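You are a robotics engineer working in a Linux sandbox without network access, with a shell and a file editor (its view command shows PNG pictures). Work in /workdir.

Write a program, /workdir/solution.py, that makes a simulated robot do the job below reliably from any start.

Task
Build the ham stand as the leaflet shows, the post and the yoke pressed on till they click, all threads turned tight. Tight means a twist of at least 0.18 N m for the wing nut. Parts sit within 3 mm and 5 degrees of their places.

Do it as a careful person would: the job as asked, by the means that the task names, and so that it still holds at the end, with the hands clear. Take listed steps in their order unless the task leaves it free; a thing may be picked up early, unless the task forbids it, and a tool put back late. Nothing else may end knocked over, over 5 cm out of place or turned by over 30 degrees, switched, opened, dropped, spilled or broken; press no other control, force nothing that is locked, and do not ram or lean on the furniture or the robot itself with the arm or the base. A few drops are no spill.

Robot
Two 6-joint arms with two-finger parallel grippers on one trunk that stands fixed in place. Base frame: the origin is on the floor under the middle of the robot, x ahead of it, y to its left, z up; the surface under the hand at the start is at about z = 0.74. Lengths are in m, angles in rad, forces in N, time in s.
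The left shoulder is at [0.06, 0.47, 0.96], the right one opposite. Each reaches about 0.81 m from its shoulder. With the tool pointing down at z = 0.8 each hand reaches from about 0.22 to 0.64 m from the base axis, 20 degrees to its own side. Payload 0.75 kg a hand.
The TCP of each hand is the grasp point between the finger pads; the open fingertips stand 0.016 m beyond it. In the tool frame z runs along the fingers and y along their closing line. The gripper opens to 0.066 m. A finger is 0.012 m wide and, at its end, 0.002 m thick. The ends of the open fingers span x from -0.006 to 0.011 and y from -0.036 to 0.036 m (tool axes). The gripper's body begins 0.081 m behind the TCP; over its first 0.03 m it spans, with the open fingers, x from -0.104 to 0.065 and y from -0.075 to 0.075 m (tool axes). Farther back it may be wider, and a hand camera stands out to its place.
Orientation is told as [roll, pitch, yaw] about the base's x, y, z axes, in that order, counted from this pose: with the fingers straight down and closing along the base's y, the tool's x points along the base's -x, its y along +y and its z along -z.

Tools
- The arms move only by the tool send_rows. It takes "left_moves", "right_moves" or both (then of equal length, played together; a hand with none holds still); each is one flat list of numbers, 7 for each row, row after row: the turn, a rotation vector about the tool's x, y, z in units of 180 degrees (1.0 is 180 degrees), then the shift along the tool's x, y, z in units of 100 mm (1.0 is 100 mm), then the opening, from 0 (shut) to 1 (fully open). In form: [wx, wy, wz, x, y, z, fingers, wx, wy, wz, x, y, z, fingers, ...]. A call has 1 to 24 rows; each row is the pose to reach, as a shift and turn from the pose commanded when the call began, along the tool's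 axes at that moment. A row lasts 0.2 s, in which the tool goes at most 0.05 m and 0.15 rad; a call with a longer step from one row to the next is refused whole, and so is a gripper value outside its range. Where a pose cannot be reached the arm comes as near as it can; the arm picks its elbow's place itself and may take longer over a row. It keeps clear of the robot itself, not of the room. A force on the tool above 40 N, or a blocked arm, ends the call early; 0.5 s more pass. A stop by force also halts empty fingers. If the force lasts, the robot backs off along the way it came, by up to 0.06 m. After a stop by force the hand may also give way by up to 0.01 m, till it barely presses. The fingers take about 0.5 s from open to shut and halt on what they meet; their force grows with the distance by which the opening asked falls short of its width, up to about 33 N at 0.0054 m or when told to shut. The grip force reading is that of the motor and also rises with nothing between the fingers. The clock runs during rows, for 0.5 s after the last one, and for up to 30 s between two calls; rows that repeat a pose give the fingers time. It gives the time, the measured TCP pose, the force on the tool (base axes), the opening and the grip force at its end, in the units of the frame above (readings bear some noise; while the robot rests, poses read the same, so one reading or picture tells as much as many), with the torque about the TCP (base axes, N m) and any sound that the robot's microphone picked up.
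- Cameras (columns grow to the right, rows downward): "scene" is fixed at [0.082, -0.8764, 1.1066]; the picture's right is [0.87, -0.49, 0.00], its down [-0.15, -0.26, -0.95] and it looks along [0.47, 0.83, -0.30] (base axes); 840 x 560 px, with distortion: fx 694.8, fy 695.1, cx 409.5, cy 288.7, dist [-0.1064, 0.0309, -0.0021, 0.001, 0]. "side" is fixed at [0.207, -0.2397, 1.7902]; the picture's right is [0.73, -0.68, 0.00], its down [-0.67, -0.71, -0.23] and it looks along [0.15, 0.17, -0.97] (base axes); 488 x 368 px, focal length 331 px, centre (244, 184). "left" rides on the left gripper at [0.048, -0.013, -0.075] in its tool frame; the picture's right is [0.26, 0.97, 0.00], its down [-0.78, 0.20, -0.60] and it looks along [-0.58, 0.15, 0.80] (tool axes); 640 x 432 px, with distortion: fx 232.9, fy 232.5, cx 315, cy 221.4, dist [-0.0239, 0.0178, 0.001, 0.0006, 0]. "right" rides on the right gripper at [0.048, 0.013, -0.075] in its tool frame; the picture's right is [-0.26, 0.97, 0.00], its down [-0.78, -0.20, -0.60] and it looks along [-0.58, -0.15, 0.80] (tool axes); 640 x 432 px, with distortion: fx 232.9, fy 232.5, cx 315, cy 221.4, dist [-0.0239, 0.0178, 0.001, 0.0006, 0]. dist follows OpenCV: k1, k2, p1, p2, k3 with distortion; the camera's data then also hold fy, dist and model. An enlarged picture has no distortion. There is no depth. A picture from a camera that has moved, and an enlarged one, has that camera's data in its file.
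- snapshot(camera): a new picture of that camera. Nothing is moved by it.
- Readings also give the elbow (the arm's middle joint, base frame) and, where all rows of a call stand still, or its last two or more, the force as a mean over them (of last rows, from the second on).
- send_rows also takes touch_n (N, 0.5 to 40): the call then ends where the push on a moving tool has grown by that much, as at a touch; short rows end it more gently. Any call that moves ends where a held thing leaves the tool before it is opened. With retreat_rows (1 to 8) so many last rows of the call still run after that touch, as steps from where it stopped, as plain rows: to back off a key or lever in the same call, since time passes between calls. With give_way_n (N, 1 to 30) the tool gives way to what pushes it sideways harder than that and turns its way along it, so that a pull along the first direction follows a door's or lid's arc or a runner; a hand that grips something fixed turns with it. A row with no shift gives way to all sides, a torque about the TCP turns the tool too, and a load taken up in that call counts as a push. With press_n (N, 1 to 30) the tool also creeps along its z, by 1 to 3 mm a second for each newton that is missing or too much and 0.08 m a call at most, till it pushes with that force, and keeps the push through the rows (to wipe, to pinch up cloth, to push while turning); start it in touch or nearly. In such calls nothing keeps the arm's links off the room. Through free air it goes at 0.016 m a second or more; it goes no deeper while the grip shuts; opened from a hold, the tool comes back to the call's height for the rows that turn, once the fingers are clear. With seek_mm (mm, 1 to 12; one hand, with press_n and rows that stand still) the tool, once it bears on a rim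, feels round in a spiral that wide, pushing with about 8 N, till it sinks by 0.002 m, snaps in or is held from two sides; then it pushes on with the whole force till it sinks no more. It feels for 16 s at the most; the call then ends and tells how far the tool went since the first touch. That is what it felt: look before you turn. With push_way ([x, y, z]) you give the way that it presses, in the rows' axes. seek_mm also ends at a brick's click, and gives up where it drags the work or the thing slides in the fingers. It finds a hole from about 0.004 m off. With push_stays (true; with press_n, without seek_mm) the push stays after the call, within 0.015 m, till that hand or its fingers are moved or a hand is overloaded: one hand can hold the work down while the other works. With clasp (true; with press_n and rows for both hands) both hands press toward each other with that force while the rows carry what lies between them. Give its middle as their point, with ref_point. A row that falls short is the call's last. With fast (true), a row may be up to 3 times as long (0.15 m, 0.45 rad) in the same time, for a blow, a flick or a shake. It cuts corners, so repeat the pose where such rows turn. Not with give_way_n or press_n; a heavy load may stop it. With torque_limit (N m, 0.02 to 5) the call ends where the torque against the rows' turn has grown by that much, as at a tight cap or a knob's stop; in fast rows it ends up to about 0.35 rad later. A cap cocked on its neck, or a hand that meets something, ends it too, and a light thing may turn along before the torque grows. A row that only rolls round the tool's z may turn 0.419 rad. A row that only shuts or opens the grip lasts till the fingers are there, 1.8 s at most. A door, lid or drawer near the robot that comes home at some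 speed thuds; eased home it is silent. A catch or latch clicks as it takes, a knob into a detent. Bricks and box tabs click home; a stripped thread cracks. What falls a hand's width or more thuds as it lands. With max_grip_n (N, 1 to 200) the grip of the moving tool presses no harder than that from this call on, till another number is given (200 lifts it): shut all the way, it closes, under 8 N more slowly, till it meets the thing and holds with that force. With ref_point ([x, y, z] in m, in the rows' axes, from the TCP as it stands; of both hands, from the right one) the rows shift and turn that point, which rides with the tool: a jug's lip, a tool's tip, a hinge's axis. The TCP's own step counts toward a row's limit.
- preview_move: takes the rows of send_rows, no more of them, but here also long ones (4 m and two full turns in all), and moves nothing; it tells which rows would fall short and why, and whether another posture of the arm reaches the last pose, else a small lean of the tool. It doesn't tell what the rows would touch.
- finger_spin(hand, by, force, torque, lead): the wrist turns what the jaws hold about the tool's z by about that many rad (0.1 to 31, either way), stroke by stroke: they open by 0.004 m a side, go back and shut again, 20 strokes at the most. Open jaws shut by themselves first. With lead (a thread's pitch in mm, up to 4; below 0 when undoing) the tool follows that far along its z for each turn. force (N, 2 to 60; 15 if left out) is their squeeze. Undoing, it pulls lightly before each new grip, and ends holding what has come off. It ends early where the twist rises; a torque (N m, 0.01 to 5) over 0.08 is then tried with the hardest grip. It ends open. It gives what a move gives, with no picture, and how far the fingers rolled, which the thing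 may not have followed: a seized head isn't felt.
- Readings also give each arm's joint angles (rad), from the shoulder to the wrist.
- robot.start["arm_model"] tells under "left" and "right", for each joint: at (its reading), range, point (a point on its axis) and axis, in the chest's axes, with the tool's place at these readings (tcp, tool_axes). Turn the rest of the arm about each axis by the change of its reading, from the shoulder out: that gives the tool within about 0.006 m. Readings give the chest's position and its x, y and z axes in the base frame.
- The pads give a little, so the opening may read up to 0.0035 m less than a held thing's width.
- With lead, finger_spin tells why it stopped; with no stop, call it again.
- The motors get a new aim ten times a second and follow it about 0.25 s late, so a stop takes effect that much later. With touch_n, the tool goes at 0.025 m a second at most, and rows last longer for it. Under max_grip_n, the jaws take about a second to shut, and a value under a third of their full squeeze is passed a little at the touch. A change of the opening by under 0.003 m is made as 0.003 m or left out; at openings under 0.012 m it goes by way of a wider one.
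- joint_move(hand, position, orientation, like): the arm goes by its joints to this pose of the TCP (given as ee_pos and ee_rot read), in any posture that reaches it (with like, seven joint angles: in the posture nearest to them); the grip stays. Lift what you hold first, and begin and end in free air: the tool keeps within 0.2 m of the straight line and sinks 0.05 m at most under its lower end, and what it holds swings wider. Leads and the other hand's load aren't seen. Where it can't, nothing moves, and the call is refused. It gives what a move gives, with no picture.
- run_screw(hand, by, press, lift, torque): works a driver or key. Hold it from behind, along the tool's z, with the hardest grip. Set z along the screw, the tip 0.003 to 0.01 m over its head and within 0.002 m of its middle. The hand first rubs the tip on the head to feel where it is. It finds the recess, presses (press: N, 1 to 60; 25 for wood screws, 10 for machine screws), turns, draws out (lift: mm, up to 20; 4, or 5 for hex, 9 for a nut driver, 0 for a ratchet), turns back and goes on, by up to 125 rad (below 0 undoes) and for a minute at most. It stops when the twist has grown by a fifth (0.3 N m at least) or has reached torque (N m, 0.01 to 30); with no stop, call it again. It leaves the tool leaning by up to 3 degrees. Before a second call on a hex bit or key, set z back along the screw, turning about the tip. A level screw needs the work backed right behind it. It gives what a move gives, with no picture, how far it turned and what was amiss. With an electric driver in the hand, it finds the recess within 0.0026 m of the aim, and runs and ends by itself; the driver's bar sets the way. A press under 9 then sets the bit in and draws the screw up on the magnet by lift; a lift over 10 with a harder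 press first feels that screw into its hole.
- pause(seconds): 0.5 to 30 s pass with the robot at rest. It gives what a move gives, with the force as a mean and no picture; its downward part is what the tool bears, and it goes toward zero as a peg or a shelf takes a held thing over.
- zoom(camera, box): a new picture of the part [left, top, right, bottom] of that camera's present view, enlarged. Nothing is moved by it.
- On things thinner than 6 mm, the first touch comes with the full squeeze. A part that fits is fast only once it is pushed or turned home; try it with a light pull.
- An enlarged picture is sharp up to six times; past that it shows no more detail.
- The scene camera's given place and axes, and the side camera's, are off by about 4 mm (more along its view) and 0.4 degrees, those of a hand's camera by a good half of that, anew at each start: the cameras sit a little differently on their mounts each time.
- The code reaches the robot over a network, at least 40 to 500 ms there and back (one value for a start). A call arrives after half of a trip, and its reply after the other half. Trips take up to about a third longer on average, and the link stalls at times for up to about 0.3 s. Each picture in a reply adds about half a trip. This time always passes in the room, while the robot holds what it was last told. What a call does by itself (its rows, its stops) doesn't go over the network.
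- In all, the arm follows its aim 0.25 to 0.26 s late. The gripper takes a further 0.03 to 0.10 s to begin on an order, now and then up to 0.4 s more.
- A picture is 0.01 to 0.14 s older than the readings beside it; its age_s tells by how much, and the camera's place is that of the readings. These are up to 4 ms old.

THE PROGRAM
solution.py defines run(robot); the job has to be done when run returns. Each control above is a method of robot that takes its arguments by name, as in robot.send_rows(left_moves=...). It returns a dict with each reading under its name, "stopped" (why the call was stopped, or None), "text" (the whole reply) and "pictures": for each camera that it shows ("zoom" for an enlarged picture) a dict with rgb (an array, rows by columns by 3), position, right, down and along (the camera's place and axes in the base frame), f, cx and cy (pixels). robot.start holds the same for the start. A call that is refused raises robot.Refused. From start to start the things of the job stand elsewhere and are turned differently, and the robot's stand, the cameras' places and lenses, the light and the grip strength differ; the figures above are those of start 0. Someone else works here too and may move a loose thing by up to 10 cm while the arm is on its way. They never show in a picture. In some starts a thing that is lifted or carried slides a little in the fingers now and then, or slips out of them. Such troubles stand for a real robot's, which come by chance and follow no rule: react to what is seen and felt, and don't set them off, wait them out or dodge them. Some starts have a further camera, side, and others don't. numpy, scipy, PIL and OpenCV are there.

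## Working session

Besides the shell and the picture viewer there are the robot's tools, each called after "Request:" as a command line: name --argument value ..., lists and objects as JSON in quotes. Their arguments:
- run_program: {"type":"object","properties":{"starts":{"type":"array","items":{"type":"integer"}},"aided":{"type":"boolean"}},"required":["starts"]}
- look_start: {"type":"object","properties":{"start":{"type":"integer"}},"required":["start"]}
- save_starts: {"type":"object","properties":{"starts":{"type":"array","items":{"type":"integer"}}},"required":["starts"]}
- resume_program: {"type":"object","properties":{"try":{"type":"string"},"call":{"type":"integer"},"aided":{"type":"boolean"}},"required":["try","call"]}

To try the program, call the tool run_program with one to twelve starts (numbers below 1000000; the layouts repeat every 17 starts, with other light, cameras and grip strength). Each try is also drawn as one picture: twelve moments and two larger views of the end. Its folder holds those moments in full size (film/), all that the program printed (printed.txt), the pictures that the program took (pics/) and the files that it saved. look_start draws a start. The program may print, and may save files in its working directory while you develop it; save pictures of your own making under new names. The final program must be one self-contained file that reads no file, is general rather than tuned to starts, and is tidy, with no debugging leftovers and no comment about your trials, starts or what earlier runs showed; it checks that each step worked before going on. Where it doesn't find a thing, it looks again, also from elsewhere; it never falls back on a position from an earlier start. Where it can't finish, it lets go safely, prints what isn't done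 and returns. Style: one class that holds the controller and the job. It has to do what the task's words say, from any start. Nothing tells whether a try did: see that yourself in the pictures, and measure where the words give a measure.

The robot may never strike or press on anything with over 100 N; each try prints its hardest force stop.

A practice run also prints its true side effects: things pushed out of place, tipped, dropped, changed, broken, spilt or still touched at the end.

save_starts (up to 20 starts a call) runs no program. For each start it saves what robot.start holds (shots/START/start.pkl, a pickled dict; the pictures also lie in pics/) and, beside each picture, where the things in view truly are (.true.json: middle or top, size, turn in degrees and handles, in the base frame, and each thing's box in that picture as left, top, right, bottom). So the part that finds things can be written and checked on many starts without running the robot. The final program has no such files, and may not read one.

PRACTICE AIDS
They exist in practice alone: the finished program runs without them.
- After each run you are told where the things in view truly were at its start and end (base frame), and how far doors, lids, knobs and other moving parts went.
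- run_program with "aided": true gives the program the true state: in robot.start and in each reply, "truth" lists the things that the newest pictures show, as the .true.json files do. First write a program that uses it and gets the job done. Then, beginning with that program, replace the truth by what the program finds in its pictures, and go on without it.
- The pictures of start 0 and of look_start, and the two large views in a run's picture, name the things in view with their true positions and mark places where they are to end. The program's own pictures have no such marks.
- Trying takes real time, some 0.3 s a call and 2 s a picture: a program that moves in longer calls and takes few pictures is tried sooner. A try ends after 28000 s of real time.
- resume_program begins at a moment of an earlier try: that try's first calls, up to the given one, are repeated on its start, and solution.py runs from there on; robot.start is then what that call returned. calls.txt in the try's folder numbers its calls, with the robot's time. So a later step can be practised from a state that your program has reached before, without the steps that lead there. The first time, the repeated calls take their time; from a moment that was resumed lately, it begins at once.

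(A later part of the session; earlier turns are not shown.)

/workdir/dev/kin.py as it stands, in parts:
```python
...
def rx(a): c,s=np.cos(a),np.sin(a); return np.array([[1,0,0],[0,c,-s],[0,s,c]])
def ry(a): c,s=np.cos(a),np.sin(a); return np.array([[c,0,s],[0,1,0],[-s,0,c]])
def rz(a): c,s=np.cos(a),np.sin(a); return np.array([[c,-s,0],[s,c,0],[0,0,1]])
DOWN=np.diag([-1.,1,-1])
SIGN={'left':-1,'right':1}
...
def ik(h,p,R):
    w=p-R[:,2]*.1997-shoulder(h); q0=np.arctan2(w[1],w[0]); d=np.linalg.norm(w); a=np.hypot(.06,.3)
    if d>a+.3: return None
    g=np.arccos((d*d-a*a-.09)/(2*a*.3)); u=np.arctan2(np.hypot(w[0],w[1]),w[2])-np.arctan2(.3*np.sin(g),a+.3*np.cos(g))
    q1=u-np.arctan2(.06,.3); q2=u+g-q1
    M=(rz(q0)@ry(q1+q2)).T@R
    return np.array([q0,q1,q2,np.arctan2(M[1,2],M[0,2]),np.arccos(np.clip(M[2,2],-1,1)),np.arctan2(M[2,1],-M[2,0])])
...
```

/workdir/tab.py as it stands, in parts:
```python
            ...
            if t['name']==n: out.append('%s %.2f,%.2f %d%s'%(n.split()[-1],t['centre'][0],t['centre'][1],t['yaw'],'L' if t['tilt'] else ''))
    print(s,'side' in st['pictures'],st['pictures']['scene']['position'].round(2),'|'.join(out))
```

View /workdir/pics/a.png

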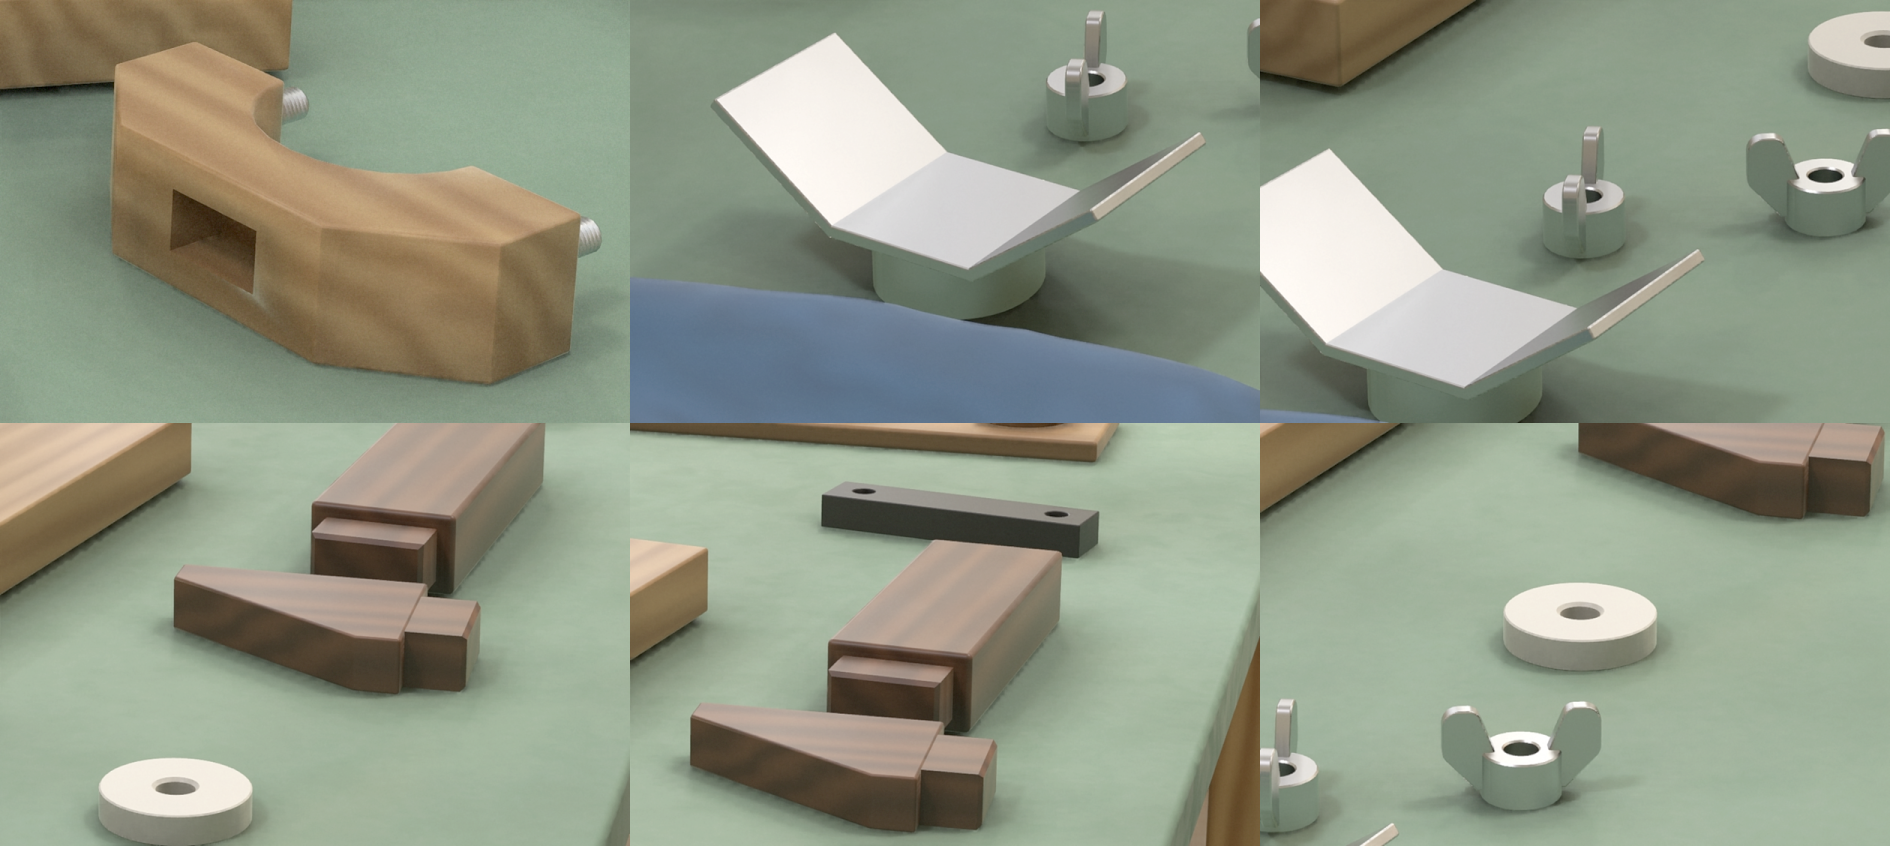

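View /workdir/pics/b.png

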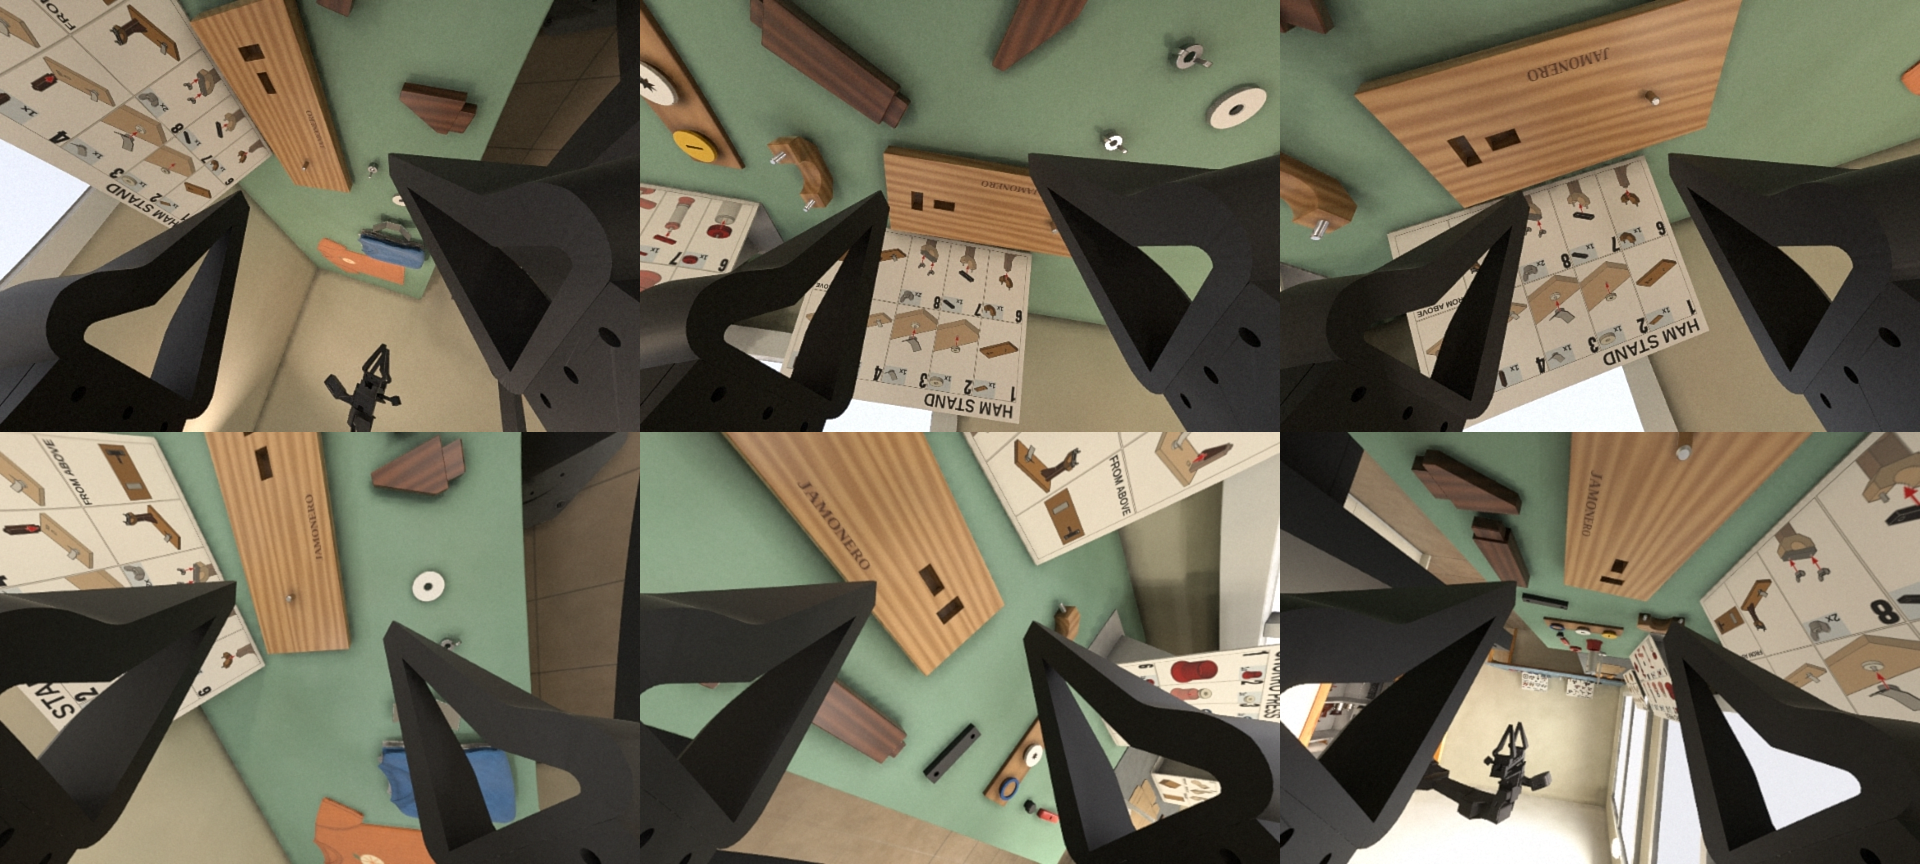

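```bash
cd /workdir; cat > dev/geo.py <<'EOF'
import numpy as np, cv2
from types import SimpleNamespace as Bag
from scipy.spatial import ConvexHull
from scipy.spatial.transform import Rotation
from kin import *
def frame(p=(0,0,0),R=None):
    T=np.eye(4); T[:3,3]=p
    if R is not None: T[:3,:3]=R
    return T
def inv(T): return frame(-T[:3,:3].T@T[:3,3],T[:3,:3].T)
def apply(T,P): return np.asarray(P)@T[:3,:3].T+T[:3,3]
def nudge(T,d): return frame(T[:3,3]+d[:3],cv2.Rodrigues(np.array(d[3:],float))[0]@T[:3,:3])
def offset(A,B): return np.r_[B[:3,3]-A[:3,3],Rotation.from_matrix(B[:3,:3]@A[:3,:3].T).as_rotvec()]
def stack(*L):
    return np.array([(x+sx*a/2,sy*b/2,z) for z,a,b,x in [(tuple(l)+(0,))[:4] for l in L] for sx in(-1,1) for sy in(-1,1)],float)
def lathe(*L,x=0,y=0,n=32):
    a=np.arange(n)*2*np.pi/n
    return np.concatenate([np.c_[x+d/2*np.cos(a),y+d/2*np.sin(a),np.full(n,z)] for z,d in L])
def prism(P,t,axis):
    P=np.array(P,float); return np.concatenate([np.insert(P,axis,s*t/2,1) for s in(-1,1)])
def hull_edges(V):
    H=ConvexHull(V); E=[]
    for f,(tri,nb) in enumerate(zip(H.simplices,H.neighbors)):
        for k,g in enumerate(nb):
            if g>f and H.equations[f,:3]@H.equations[g,:3]<.99999: E.append((tri[k-1],tri[k-2],H.equations[f,:3],H.equations[g,:3]))
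    return E,H.equations[np.unique(H.equations.round(6)+0.,axis=0,return_index=True)[1]]
def inside(planes,P,m=0.):
    return np.any([(P@E[:,:3].T+E[:,3]).max(-1)<m for E in planes],0)
def build(solids,rims=(),step=1.5,fillet=0.):
    """rims: (loop, up)"""
    hs=[hull_edges(V) for V in solids]; planes=[h[1] for h in hs]; rows=[]; base=0
    for V,(E,_) in zip(solids,hs):
        for i,j,a,b in E: rows.append((base+i,base+j,a,b,0))
        base+=len(V)
    for L,up in rims:
        for i in range(len(L)):
            rows.append((base+i,base+(i+1)%len(L),np.array(up,float),np.array(up,float),1))
        base+=len(L)
    V=np.concatenate(list(solids)+[L for L,_ in rims]); S=[]
    for i,j,a,b,rim in rows:
        l=np.linalg.norm(V[j]-V[i]); n=max(1,int(l/step))
        if l<.3: continue
        for k in range(n): S.append((i,j,(k+.5)/n,rim,l/n,*a,*b))
    S=np.array(S); i,j=S[:,0].astype(int),S[:,1].astype(int); P=V[i]+(V[j]-V[i])*S[:,2:3]; t=V[j]-V[i]; t/=np.linalg.norm(t,axis=1)[:,None]
    a,b=S[:,5:8],S[:,8:11]; an=(np.arange(36)+.37)*np.pi/18
    ring=P[:,None]+.1*(a[:,None]*np.cos(an)[:,None]+np.cross(t,a)[:,None]*np.sin(an)[:,None])
    fill=inside(planes,ring).mean(1); own=.5-np.arccos(np.clip((a*b).sum(1),-1,1))/2/np.pi
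    rim=S[:,3]>0; bare=fill<own+.04
    keep=rim|bare|((abs(fill-.5)>.06)&(fill<.94))
    crease=rim|~bare|((a*b).sum(1)<.9)
    k=keep
    return Bag(V=V/1e3,i=i[k],j=j[k],u=S[k,2],P=P[k]/1e3,t=t[k],a=a[k],b=b[k],crease=crease[k],round=(bare&~rim)[k]*fillet/1e3,len=S[k,4]/1e3,
               planes=[E*[1,1,1,1e-3] for E in planes],solids=[s/1e3 for s in solids])
def hidden(planes,eye,P,margin=-1e-4):
    """segment eye->P passes through a solid"""
    out=np.zeros(len(P),bool); d=P-eye
    for E in planes:
        s=E[:,:3]@eye+E[:,3]-margin; k=d@E[:,:3].T
        with np.errstate(divide='ignore',invalid='ignore'): t=-s/k
        lo=np.where(k<0,t,0).max(1).clip(0); hi=np.where(k>=0,t,1).min(1).clip(None,1)
        out|=lo<hi
    return out
def view_of(p):
    rgb=p['rgb']; f,cx,cy=p['f'],p['cx'],p['cy']
    if 'dist' in p:
        K=np.array([[f,0,cx],[0,p['fy'],cy],[0,0,1]]); K2=np.array([[f,0,cx],[0,f,cy],[0,0,1]])
        rgb=cv2.remap(rgb,*cv2.initUndistortRectifyMap(K,np.array(p['dist'],float),None,K2,rgb.shape[1::-1],cv2.CV_32FC1),cv2.INTER_CUBIC,borderMode=cv2.BORDER_REPLICATE)
    U,_,Vt=np.linalg.svd(np.array([p['right'],p['down'],p['along']]).T)
    img=cv2.GaussianBlur(rgb.astype(np.float32),(0,0),.7)@np.array([[.33,2,.5],[.33,-2,.5],[.33,0,-1]],np.float32)
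    return Bag(rgb=rgb,img=img,f=f,c=np.array([cx,cy])-OFF,T=frame(p['position'],U@Vt),size=np.array(rgb.shape[1::-1]))
OFF=0.5
def project(v,P):
    X=(np.asarray(P)-v.T[:3,3])@v.T[:3,:3]; z=np.maximum(X[...,2:],1e-3); return X[...,:2]/z*v.f+v.c,X[...,2]
def samples(v,m,T,others=(),gap=3.):
    eye=apply(inv(T),v.T[:3,3]); d=eye-m.P; fa,fb=(d*m.a).sum(1)>0,(d*m.b).sum(1)>0
    k=np.flatnonzero((fa!=fb)|(fa&fb&m.crease))
    P=apply(T,m.P[k]); uv,z=project(v,P); e=project(v,P+m.t[k]@T[:3,:3].T*1e-4)[0]-uv; l=np.linalg.norm(e,axis=1)
    ok=(z>.02)&(uv>3).all(1)&(uv<v.size-4).all(1)&(l>.25e-4*v.f/z)
    px=l*1e4*m.len[k]*ok; c=np.cumsum(px)/gap; ok&=np.diff(np.r_[0,np.floor(c)])>0
    k,P,uv,e,l=k[ok],P[ok],uv[ok],e[ok],l[ok]
    ok=~hidden(m.planes,eye,m.P[k])
    for pl,To,mg in others: 
        I=inv(To); ok&=~hidden(pl,apply(I,v.T[:3,3]),apply(I,P),mg)
    k,P,uv,e,l=k[ok],P[ok],uv[ok],e[ok],l[ok]
    a,b=m.a[k],m.b[k]; mid=a+b; sil=(fa!=fb)[k]
    o=np.cross(m.t[k],d[k]); o*=np.sign((o*mid).sum(1))[:,None]; o=np.where(sil[:,None],o,mid); o/=np.linalg.norm(o,axis=1)[:,None]+1e-12
    sh=m.round[k,None]*(o-mid/(1+(a*b).sum(1))[:,None].clip(.5))
    P=P+sh@T[:3,:3].T; uv,z=project(v,P)
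    t=e/l[:,None]; n=np.c_[-t[:,1],t[:,0]]
    g=np.c_[n*v.f,-((uv-v.c)*n).sum(1)]/z[:,None]@v.T[:3,:3].T
    return Bag(k=k,P=P,uv=uv,n=n,t=t,sil=sil,sh=sh,J=np.c_[g,np.cross(P-T[:3,3],g)])
def profiles(v,s,reach):
    o=np.arange(-reach-1,reach+2,dtype=np.float32); acc=0
    for w in(-1.5,0,1.5):
        q=(s.uv[:,None]+s.n[:,None]*o[:,None]+s.t[:,None]*w).astype(np.float32)
        acc=acc+cv2.remap(v.img,q[...,0],q[...,1],cv2.INTER_LINEAR,borderMode=cv2.BORDER_REPLICATE)/3
    G=np.linalg.norm(acc[:,2:]-acc[:,:-2],axis=2); L=cv2.blur(acc[:,1:-1,0],(7,1))
    peak=np.zeros_like(G,bool); peak[:,1:-1]=(G[:,1:-1]>G[:,:-2])&(G[:,1:-1]>=G[:,2:])
    Gm,Gp=np.roll(G,1,1),np.roll(G,-1,1)
    at=o[1:-1]+np.clip(.5*(Gm-Gp)/np.minimum(Gm+Gp-2*G,-1e-6),-.5,.5)
    c=G/(L+25); return at,np.where(peak,c*c/(c*c+.1**2),0)
def coarse(v,s,C,rng):
    sd=np.sqrt(np.einsum('ij,jk,ik->i',s.J,C,s.J)); reach=int(np.clip(3*np.percentile(sd,90),4,70))
    _,W=profiles(v,s,reach); L=np.linalg.cholesky(C); A=s.J@L; rows=np.arange(len(A))
    pop=rng.normal(size=(1500,6)); pop[0]=0; wid=max(1.2,reach/10); sp=.5
    for it in range(7):
        r=int(2.5*wid); S=np.max([np.roll(np.pad(W,((0,0),(r+1,r+1))),k,1)*np.exp(-.5*(k/wid)**2) for k in range(-r,r+1)],0)
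        idx=np.clip(np.rint(pop@A.T).astype(int)+reach+r+1,0,S.shape[1]-1)
        sc=S[rows,idx].mean(1)-.003*(pop*pop).sum(1); top=pop[np.argsort(-sc)[:40]]
        D=np.linalg.cholesky(np.linalg.inv(A.T@A/len(A)/(1.0*wid)**2+np.eye(6)/sp**2))
        pop=np.r_[top,np.repeat(top,20,0)+rng.normal(size=(800,6))@D.T*.6]; wid=max(1.2,wid*.7); sp*=.8
    return L@top[0]
def match(v,s,reach):
    at,W=profiles(v,s,int(reach*2)+2); sc=W*np.exp(-.5*(at/reach)**2); b=sc.argmax(1); r=np.arange(len(b))
    return at[r,b],W[r,b]
def fit(v,m,T0,C,others=(),rounds=3):
    rng=np.random.default_rng(0); T=T0; Ci=np.linalg.inv(C)
    for k in range(rounds):
        s=samples(v,m,T,others,5.)
        if len(s.k)<12: return None
        T=nudge(T,coarse(v,s,C*.3**k,rng))
    for reach in(2.5,2,1.5,1.2,1.2):
        s=samples(v,m,T,others)
        if len(s.k)<12: return None
        r,w0=match(v,s,reach); d=np.zeros(6); e0=offset(T0,T)
        for _ in range(4):
            w=w0/(1+((r-s.J@d)/(.5*reach))**2)**2; H=(s.J.T*w)@s.J
            d=np.linalg.solve(H+Ci,(s.J.T*w)@r-Ci@e0)
        T=nudge(T,d)
    res=r-s.J@d
    return Bag(T=T,H=H,n=len(r),score=np.mean(w0*np.exp(-.5*res**2)),rms=np.sqrt((w*res**2).sum()/w.sum()),s=s,r=r,w=w)
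def draw(v,items,up=1):
    im=cv2.resize(((v.rgb[...,::-1]/255.)**.7*255).astype(np.uint8),None,fx=up,fy=up,interpolation=cv2.INTER_CUBIC)
    for m,T,*o in items:
        s=samples(v,m,T,*o,gap=3.)
        for u in s.uv: cv2.circle(im,tuple(np.rint(((u+.5)*up-.5)*16).astype(int)),10,(255,0,255),-1,cv2.LINE_AA,4)
    return im
EOF
cat > dev/shapes.py <<'EOF'
from geo import *
import json,os
PAR=dict(
 board=dict(L=380,W=160,H=24,px=-100,pd=10,ph=25,mx=135,ml=18.6,mw=40.6,bx=93,bl=30.6,bw=18.6),
 ring=dict(D=42,H=8.6,d=11.5),
 cradle=dict(W=42,a=17,b=51,h0=12,t=3,h1=37,D=34,tx=1.8),
 post=dict(H=140,a=28,b=50,tl=20,ta=18,tb=40,ul=14,ua=14,ub=24,c=1.5),
 brace=dict(x0=-28,x1=28,x2=-16,h=80,h1=12,t=18,tl=19,tx=0,tw=30,c=1.5),
 yoke=dict(t=32,b0=28,b1=56,h1=28,h2=50,r=28,zc=50,sy=42,sd=8,sh=22,ma=14.6,mb=24.6),
 bar=dict(a=26,b=112,H=14,sy=42,d=10),
 nut=dict(D=20,H=11,d=8,t=3.6,x0=8,z0=3,x1=19.5,z1=13,z2=21,x3=17.5,z3=23,x4=12,x5=7))
if os.path.exists('/workdir/dev/par.json'):
    for k,v in json.load(open('/workdir/dev/par.json')).items(): PAR[k].update(v)
def rect(z,a,b,x=0): return stack((z,a,b,x))[[0,1,3,2]]
def shape(n,par=None):
    p=Bag(**(par or PAR[n])); U=(0,0,1); Dn=(0,0,-1)
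    if n=='board': return [stack((-p.H,p.L,p.W),(0,p.L,p.W)),lathe((0,p.pd),(p.ph-1,p.pd),(p.ph,p.pd-2),x=p.px,n=24)],[(rect(0,p.ml,p.mw,p.mx),U),(rect(0,p.bl,p.bw,p.bx),U)]
    if n=='ring': return [lathe((0,p.D),(p.H,p.D),n=48)],[(lathe((p.H,p.d),n=24),U),(lathe((0,p.d),n=24),Dn)]
    if n=='cradle': return [lathe((0,p.D),(p.h0,p.D)),stack((p.h0,p.W,2*p.a+2),(p.h0+p.t,p.W,2*p.a))]+[prism([(s*(p.a+1),p.h0),(s*p.a,p.h0+p.t),(s*p.b,p.h1+2.3),(s*(p.b+p.tx),p.h1)],p.W,0) for s in(-1,1)],[]
    if n=='post': return [stack((0,p.a,p.b),(p.H,p.a,p.b)),stack((0,p.ta,p.tb),(p.c-p.tl,p.ta,p.tb),(-p.tl,p.ta-2*p.c,p.tb-2*p.c)),stack((p.H,p.ua,p.ub),(p.H+p.ul-p.c,p.ua,p.ub),(p.H+p.ul,p.ua-2*p.c,p.ub-2*p.c))],[]
    if n=='brace': return [prism([(-p.x0,0),(-p.x0,p.h),(-p.x2,p.h),(-p.x1,p.h1),(-p.x1,0)],p.t,1),stack((0,p.tw,p.t),(p.c-p.tl,p.tw,p.t),(-p.tl,p.tw-2*p.c,p.t-2*p.c))],[]
    if n=='yoke':
        a=np.linspace(0,1,7)*np.arccos(np.clip((p.zc-p.h2)/p.r,-1,1)); arc=np.c_[p.r*np.sin(a),p.zc-p.r*np.cos(a)]; S=[]
        arc[-1,1]=p.h2
        for s in(-1,1):
            out=[[(0,0),(p.b0/2,0)],[(p.b0/2,0),(p.b0,0)],[(p.b0,0)],[(p.b0,0),(p.b1,p.h1)],[(p.b1,p.h1)],[(p.b1,p.h1),(p.b1,p.h2)]]
            for k in range(6): S.append(prism(np.r_[arc[k:k+2],out[k]]*[s,1],p.t,0))
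            S.append(lathe((p.h2,p.sd),(p.h2+p.sh-1,p.sd),(p.h2+p.sh,p.sd-2),y=s*p.sy,n=20))
        return S,[(rect(0,p.ma,p.mb),Dn)]
    if n=='bar': return [stack((0,p.a,p.b),(p.H,p.a,p.b))],[(lathe((z,p.d),y=s*p.sy,n=24),u) for s in(-1,1) for z,u in((p.H,U),(0,Dn))]
    if n=='nut': return [lathe((0,p.D),(p.H,p.D))]+[prism(np.array([(p.x0,p.z0),(p.x1,p.z1),(p.x1,p.z2),(p.x3,p.z3),(p.x4,p.z3),(p.x5,p.H)])*[s,1],p.t,1) for s in(-1,1)],[(lathe((p.H,p.d),n=20),U)]
FIL=dict(board=.5,ring=.5,cradle=0,post=1.,brace=.8,yoke=.5,bar=.5,nut=.5)
def model(n): return build(*shape(n),step=1.5 if n=='board' else .8,fillet=FIL[n])
NAMES=dict(board='ham stand board',ring='glide ring',cradle='swivel cradle',post='wooden post',brace='wooden brace',yoke='hoof yoke',bar='clamp bar',nut='wing nut')
def truth_poses(n,t,m):
    """candidate poses"""
    c=(m.V.min(0)+m.V.max(0))/2; Z=rz(np.radians(t['yaw']))
    if t['tilt']<45: Rs=[Z]
    else: Rs=[rz(k*np.pi/2)@Z@A for k in range(4) for A in([rx(np.pi/2),rx(-np.pi/2)] if n=='brace' else [ry(np.pi/2)])]
    out=[]
    for R in Rs:
        T=frame(np.array(t['centre'])-R@c,R); T[2,3]+=.74-apply(T,m.V)[:,2].min(); out.append(T)
    return out
def load(run):
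    import pickle
    L=pickle.load(open(run+'/log.pkl','rb'))
    for i,e in enumerate(L): e['pic']['rgb']=cv2.imread(f'{run}/im{i:03d}.png')[...,::-1].copy()
    return L
EOF
cat > dev/t1.py <<'EOF'
from shapes import *
import pickle,time
M={n:model(n) for n in NAMES}; print({n:len(m.P) for n,m in M.items()})
ims=[]
for run,idx in(('004_start0',[0,5]),('004_start13',[3,4,5]),('004_start4',[2,7,4,6])):
    L=load('/workdir/runs/'+run)
    for i in idx:
        e=L[i]; n=[k for k in NAMES if NAMES[k]==e['tag'][1]][0]; v=view_of(e['pic']); best=None
        t=[t for t in e['r']['truth'] if t['name']==NAMES[n]][-1]; t0=time.time()
        for k,T in enumerate(truth_poses(n,t,M[n])):
            f=fit(v,M[n],T,np.diag([.006,.006,.006,.005,.005,.015])**2)
            if f and(best is None or f.score>best.score): best=f; bk=k
        print(run,n,bk,best.score,best.rms,time.time()-t0); ims.append(cv2.resize(draw(v,[(M[n],best.T)]),(630,423),interpolation=cv2.INTER_AREA))
cv2.imwrite('/workdir/pics/a.png',np.vstack([np.hstack(ims[k*3:k*3+3]) for k in range(3)]))
EOF
cd dev; python3 t1.py
```

```text
{'board': 2122, 'ring': 816, 'cradle': 1966, 'post': 1946, 'brace': 996, 'yoke': 2732, 'bar': 852, 'nut': 786}
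004_start0 board 0 0.7757151323854106 0.2106065075546036 0.1156301498413086
004_start0 yoke 0 0.33827554595444087 0.25592778721078435 0.24176740646362305
004_start13 post 0 0.529425943825094 0.2837681384555575 0.6062335968017578
004_start13 brace 1 0.6153971904437293 0.26358515080468153 0.7810633182525635
004_start13 yoke 0 0.3111912780297389 0.3192136103259555 1.1339147090911865
004_start4 cradle 0 0.43795047127439096 0.21614617938161948 0.18599820137023926
004_start4 nut 0 0.36807016394392783 0.3443839440956247 0.06193947792053223
004_start4 brace 1 0.600392058138058 0.2535868519095746 0.72100830078125
004_start4 bar 0 0.7909615739190425 0.11309150970116438 0.06819844245910645
```

View /workdir/pics/a.png

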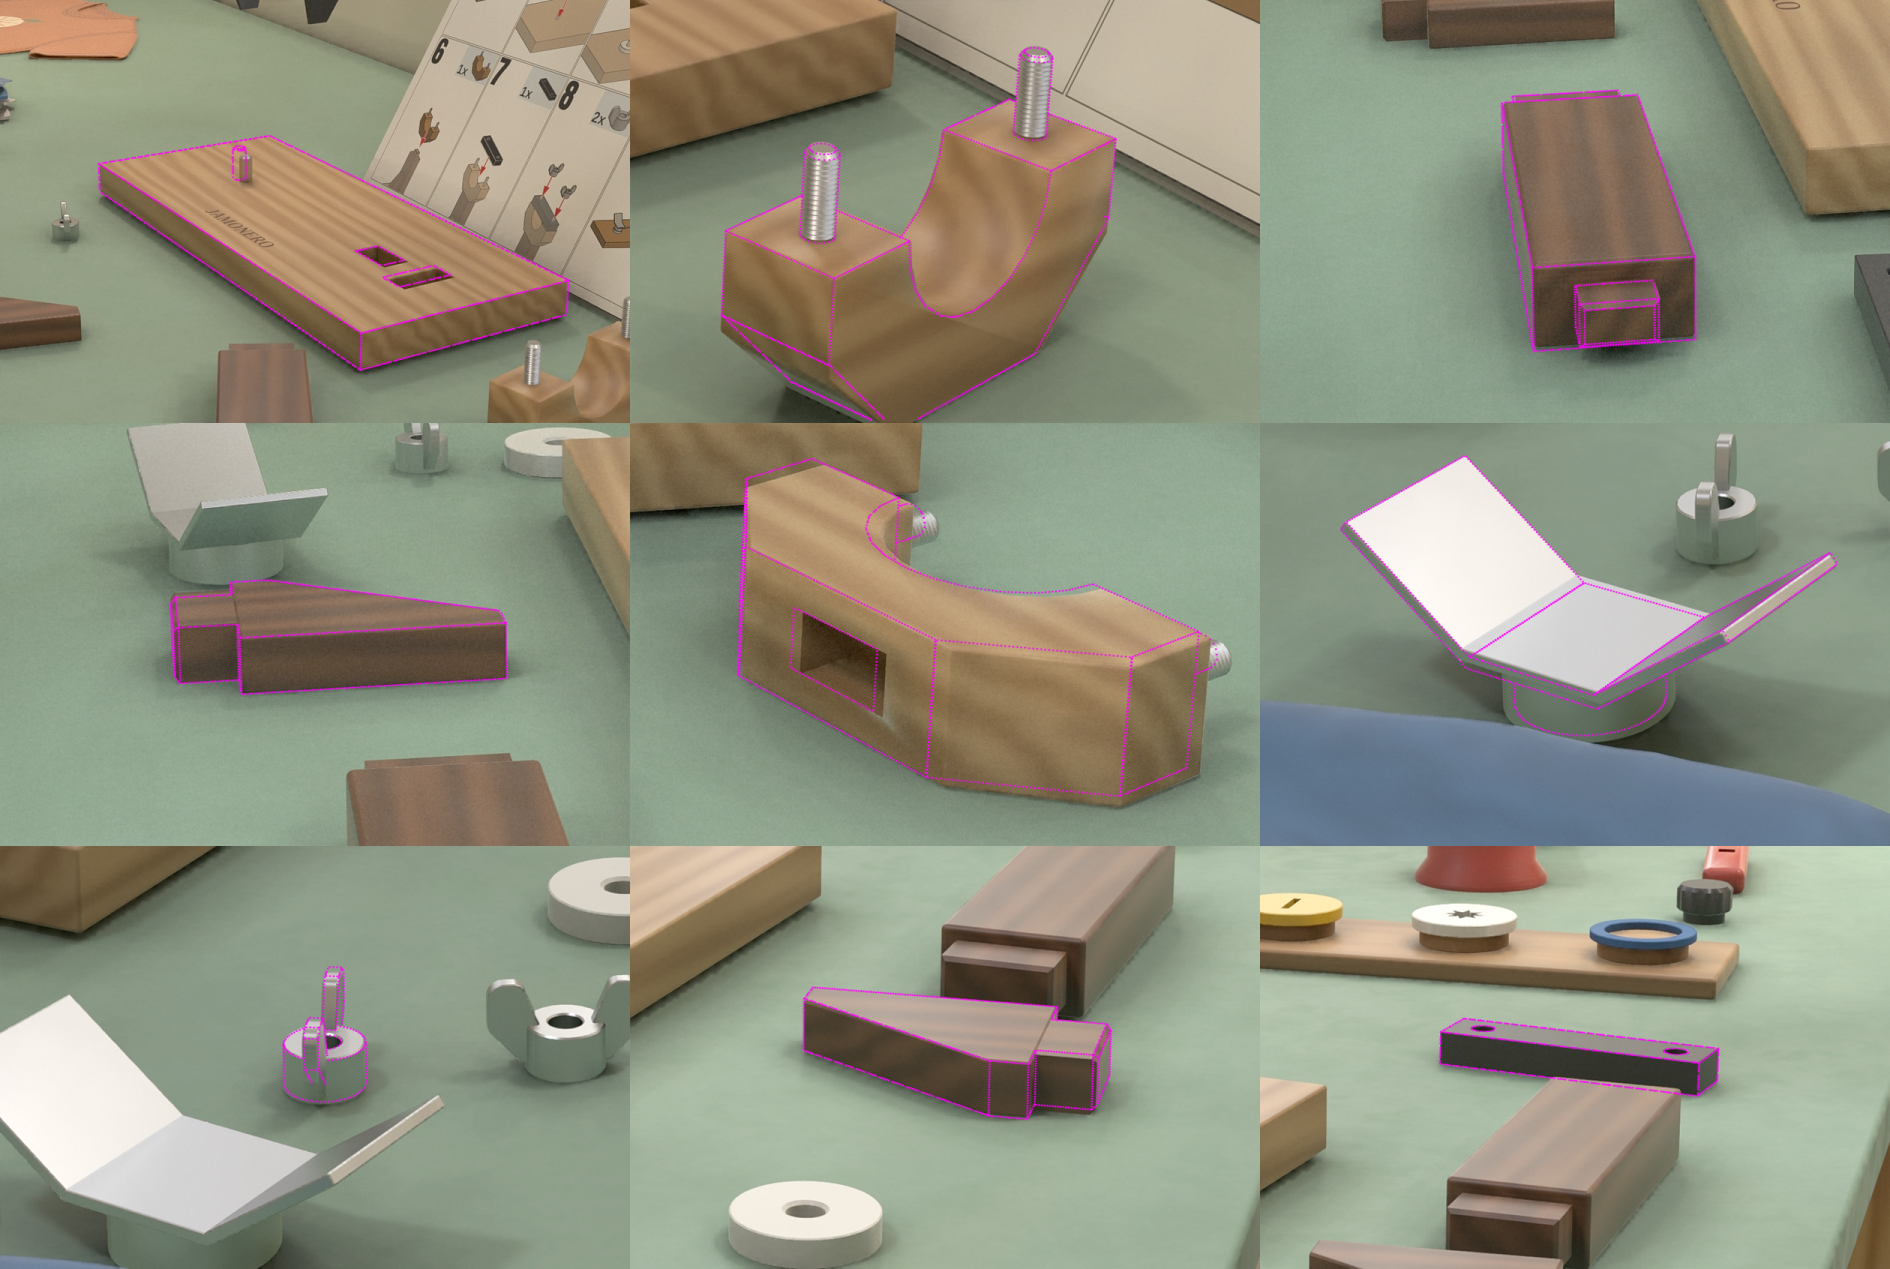

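```bash
cd /workdir; cat > solution.py <<'EOF'
import sys; sys.path.insert(0,'/workdir/dev')
import numpy as np, pickle, time, os, cv2
from kin import *
CAM={'left':np.array([.048,-.013,-.075]),'right':np.array([.048,.013,-.075])}
NAMES=['ham stand board','glide ring','swivel cradle','wooden post','wooden brace','hoof yoke','clamp bar','wing nut']
def run(robot):
    r=robot.start; log=[]
    things=[t for t in r['truth'] if t['name'] in NAMES]
    def keep(s,tag):
        for k,p in s['pictures'].items():
            p=dict(p); cv2.imwrite(f'im{len(log):03d}.png',p.pop('rgb')[...,::-1])
            log.append(dict(tag=tag,pic=p,r={k:v for k,v in r.items() if k not in('pictures','text')}))
    def zoom(cam,P,c,size,tag,pad=0):
        d=np.array(c)-P['position']; z=d@P['along']; H,W=P['rgb'].shape[:2]
        u=P['cx']+P['f']*(d@P['right'])/z; v=P['cy']+P['f']*(d@P['down'])/z; s=max(W/12,P['f']*size*.75/z+pad)
        try: keep(robot.zoom(camera=cam,box=[max(0,u-s),max(0,v-s*.67),min(W,u+s),min(H,v+s*.67)]),tag)
        except robot.Refused as e: print(e)
    for h in SIGN: r=robot.joint_move(hand=h,position=[.33,-.4*SIGN[h],1.1],orientation=[0,0,0])
    for cam in('scene','side'):
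        P=robot.start['pictures'][cam]
        for t in things:
            zoom(cam,P,t['centre'],max(t['size']),(cam,t))
            if t['name']==NAMES[0]:
                for x in(-.09,.12):
                    a=np.radians(t['yaw']); zoom(cam,P,np.array(t['centre'])+[x*np.cos(a),x*np.sin(a),0],.15,(cam,t))
    rng=np.random.default_rng(int(things[0]['centre'][0]*1000))
    for t in things[1:]:
        B=np.array(t['centre']); h='left' if B[1]>0 else 'right'; o='left' if h=='right' else 'right'
        r=robot.joint_move(hand=o,position=[.33,-.4*SIGN[o],1.05],orientation=[0,0,0])
        n=0
        for _ in range(5000):
            if n>=2: break
            R=Rotation.from_rotvec(np.r_[rng.uniform(-.8,.8,2),0]).as_matrix()@rz(rng.uniform(-2.6,2.6))@DOWN
            p=B-R@np.array([-.25,0,.968])*(.2+max(t['size'])*.3)-R@CAM[h]
            q=ik(h,p,R)
            if q is None or p[2]<.86 or p[0]>.6 or q[2]<.5 or not .35<q[4]<2.1 or abs(q[5])>2.8 or abs(q[3])>2.2: continue
            try:
                r=robot.joint_move(hand=h,position=list(p+[0,0,.06]),orientation=list(Rotation.from_matrix(R@DOWN).as_euler('xyz')))
                r=robot.joint_move(hand=h,position=list(p),orientation=list(Rotation.from_matrix(R@DOWN).as_euler('xyz')))
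            except robot.Refused as e: print(e); n+=.2; continue
            r=robot.pause(seconds=.7)
            s=robot.snapshot(camera=h); keep(s,(h,'cal'))
            zoom(h,s['pictures'][h],B,max(t['size']),(h,t),30); n+=1
    for h in SIGN:
        o='left' if h=='right' else 'right'
        r=robot.joint_move(hand=o,position=[.33,-.4*SIGN[o],1.05],orientation=[0,0,0])
        r=robot.joint_move(hand=h,position=[.45,-.1*SIGN[h],.92],orientation=[0,0,0])
        for g in(1,.5,0):
            r=robot.send_rows(**{h+'_moves':[0,0,0,0,0,0,g]*3})
            keep(robot.snapshot(camera=h),(h,'finger')); keep(robot.zoom(camera=h,box=[200,110,440,270]),(h,'finger'))
        r=robot.send_rows(**{h+'_moves':[0,0,0,0,0,0,1]*3})
        for yaw in(0,-.8,-1.57):
            r=robot.joint_move(hand=h,position=[.45,-.1*SIGN[h],.92],orientation=[0,0,yaw*SIGN[h]]); r=robot.pause(seconds=.7)
            zoom('scene',robot.start['pictures']['scene'],[.45,-.1*SIGN[h],1.0],.25,(h,'gripper'))
    pickle.dump(log,open('log.pkl','wb'))
EOF
```

```text
(no output)
```

Request:
run_program --starts '[16,3,9]' --aided true

```text
start 16: the program ran to its end; ended at 117 s after 154 calls; force stops 0; side effects: none; picture: runs/005_start16/film.png
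truly, at the start (base frame, m): ham stand board middle [0.555, 0.023, 0.764], turned -87.0 degrees; glide ring middle [0.352, 0.268, 0.744], turned 85.0 degrees; swivel cradle middle [0.529, 0.326, 0.76], turned -132.0 degrees; wooden brace middle [0.373, 0.083, 0.749], turned -102.0 degrees; clamp bar middle [0.53, -0.343, 0.747], turned -81.0 degrees; wooden post middle [0.338, -0.068, 0.754], turned -114.0 degrees; hoof yoke middle [0.505, -0.222, 0.776], turned -83.0 degrees; wing nut middle [0.445, 0.287, 0.751], turned -88.0 degrees; wing nut middle [0.397, 0.375, 0.751], turned 133.0 degrees; folded blue t-shirt middle [0.4, 0.575, 0.771], turned -89.0 degrees; folded white t-shirt middle [0.41, 0.579, 0.75], turned -91.0 degrees
truly, at the end (base frame, m): ham stand board middle [0.555, 0.023, 0.764], turned -87.0 degrees; glide ring middle [0.352, 0.268, 0.744], turned 85.0 degrees; swivel cradle middle [0.529, 0.326, 0.76], turned -132.0 degrees; wooden brace middle [0.373, 0.083, 0.749], turned -102.0 degrees; clamp bar middle [0.53, -0.343, 0.747], turned -81.0 degrees; wooden post middle [0.338, -0.068, 0.754], turned -114.0 degrees; hoof yoke middle [0.505, -0.222, 0.776], turned -83.0 degrees; wing nut middle [0.445, 0.287, 0.751], turned -88.0 degrees; wing nut middle [0.397, 0.375, 0.751], turned 133.0 degrees; folded blue t-shirt middle [0.4, 0.575, 0.771], turned -89.0 degrees; folded white t-shirt middle [0.41, 0.579, 0.75], turned -91.0 degrees; star disc middle [0.46, -0.44, 0.761], turned 90.0 degrees; disc board middle [0.46, -0.44, 0.749], turned -90.0 degrees; sealing ring middle [0.375, -0.44, 0.76], turned 90.0 degrees; ribbon disc middle [0.545, -0.44, 0.761], turned 90.0 degrees; leaflet middle [0.813, 0.089, 0.873], turned -90.0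 degrees

start 3: the program ran to its end; ended at 135 s after 154 calls; force stops 0; side effects: none; picture: runs/005_start3/film.png
truly, at the start (base frame, m): ham stand board middle [0.612, -0.068, 0.764], turned -90.0 degrees; glide ring middle [0.316, 0.121, 0.744], turned -98.0 degrees; swivel cradle middle [0.403, 0.264, 0.76], turned -103.0 degrees; wooden brace middle [0.446, 0.131, 0.749], turned -102.0 degrees; clamp bar middle [0.637, -0.352, 0.747], turned 165.0 degrees; wooden post middle [0.455, -0.111, 0.754], turned 80.0 degrees; hoof yoke middle [0.434, -0.242, 0.756], turned 27.0 degrees; wing nut middle [0.59, 0.185, 0.751], turned 39.0 degrees; wing nut middle [0.505, 0.35, 0.751], turned -102.0 degrees; sealing ring middle [0.425, -0.49, 0.76], turned 90.0 degrees; folded blue t-shirt middle [0.45, 0.525, 0.771], turned -89.0 degrees; star disc middle [0.51, -0.49, 0.761], turned 90.0 degrees; folded white t-shirt middle [0.46, 0.529, 0.75], turned -91.0 degrees; disc board middle [0.51, -0.49, 0.749], turned -90.0 degrees
truly, at the end (base frame, m): ham stand board middle [0.612, -0.068, 0.764], turned -90.0 degrees; glide ring middle [0.316, 0.121, 0.744], turned -98.0 degrees; swivel cradle middle [0.403, 0.264, 0.76], turned -103.0 degrees; wooden brace middle [0.446, 0.131, 0.749], turned -102.0 degrees; clamp bar middle [0.637, -0.352, 0.747], turned 165.0 degrees; wooden post middle [0.455, -0.111, 0.754], turned 80.0 degrees; hoof yoke middle [0.434, -0.242, 0.756], turned 27.0 degrees; wing nut middle [0.59, 0.185, 0.751], turned 39.0 degrees; wing nut middle [0.505, 0.35, 0.751], turned -102.0 degrees; folded blue t-shirt middle [0.45, 0.525, 0.771], turned -89.0 degrees; folded white t-shirt middle [0.46, 0.529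, 0.75], turned -91.0 degrees; leaflet middle [0.833, -0.149, 0.873], turned -96.0 degrees; sealing ring middle [0.425, -0.49, 0.76], turned 90.0 degrees; star disc middle [0.51, -0.49, 0.761], turned 90.0 degrees; disc board middle [0.51, -0.49, 0.749], turned -90.0 degrees; ribbon disc middle [0.595, -0.49, 0.761], turned 90.0 degrees

start 9: the program ran to its end; ended at 129 s after 154 calls; force stops 0; side effects: none; picture: runs/005_start9/film.png
truly, at the start (base frame, m): ham stand board middle [0.546, -0.02, 0.764], turned 84.0 degrees; glide ring middle [0.327, 0.372, 0.744], turned -146.0 degrees; swivel cradle middle [0.599, 0.351, 0.76], turned 112.0 degrees; wooden brace middle [0.356, 0.161, 0.749], turned -124.0 degrees; clamp bar middle [0.665, -0.305, 0.747], turned -89.0 degrees; wooden post middle [0.363, -0.116, 0.754], turned -86.0 degrees; hoof yoke middle [0.428, -0.293, 0.756], turned 134.0 degrees; wing nut middle [0.463, 0.312, 0.751], turned -98.0 degrees; wing nut middle [0.592, 0.259, 0.751], turned 151.0 degrees; sealing ring middle [0.375, -0.39, 0.76], turned 90.0 degrees
truly, at the end (base frame, m): ham stand board middle [0.546, -0.02, 0.764], turned 84.0 degrees; glide ring middle [0.327, 0.372, 0.744], turned -146.0 degrees; swivel cradle middle [0.599, 0.351, 0.76], turned 112.0 degrees; wooden brace middle [0.356, 0.161, 0.749], turned -124.0 degrees; clamp bar middle [0.665, -0.305, 0.747], turned -89.0 degrees; wooden post middle [0.363, -0.116, 0.754], turned -86.0 degrees; hoof yoke middle [0.428, -0.293, 0.756], turned 134.0 degrees; wing nut middle [0.463, 0.312, 0.751], turned -98.0 degrees; wing nut middle [0.592, 0.259, 0.751], turned 151.0 degrees; star disc middle [0.46, -0.39, 0.761],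 turned 90.0 degrees; disc board middle [0.46, -0.39, 0.749], turned -90.0 degrees; sealing ring middle [0.375, -0.39, 0.76], turned 90.0 degrees; ribbon disc middle [0.545, -0.39, 0.761], turned 90.0 degrees; folded blue t-shirt middle [0.4, 0.625, 0.771], turned -89.0 degrees; folded white t-shirt middle [0.41, 0.629, 0.75], turned -91.0 degrees; leaflet middle [0.793, 0.154, 0.873], turned -96.0 degrees
```

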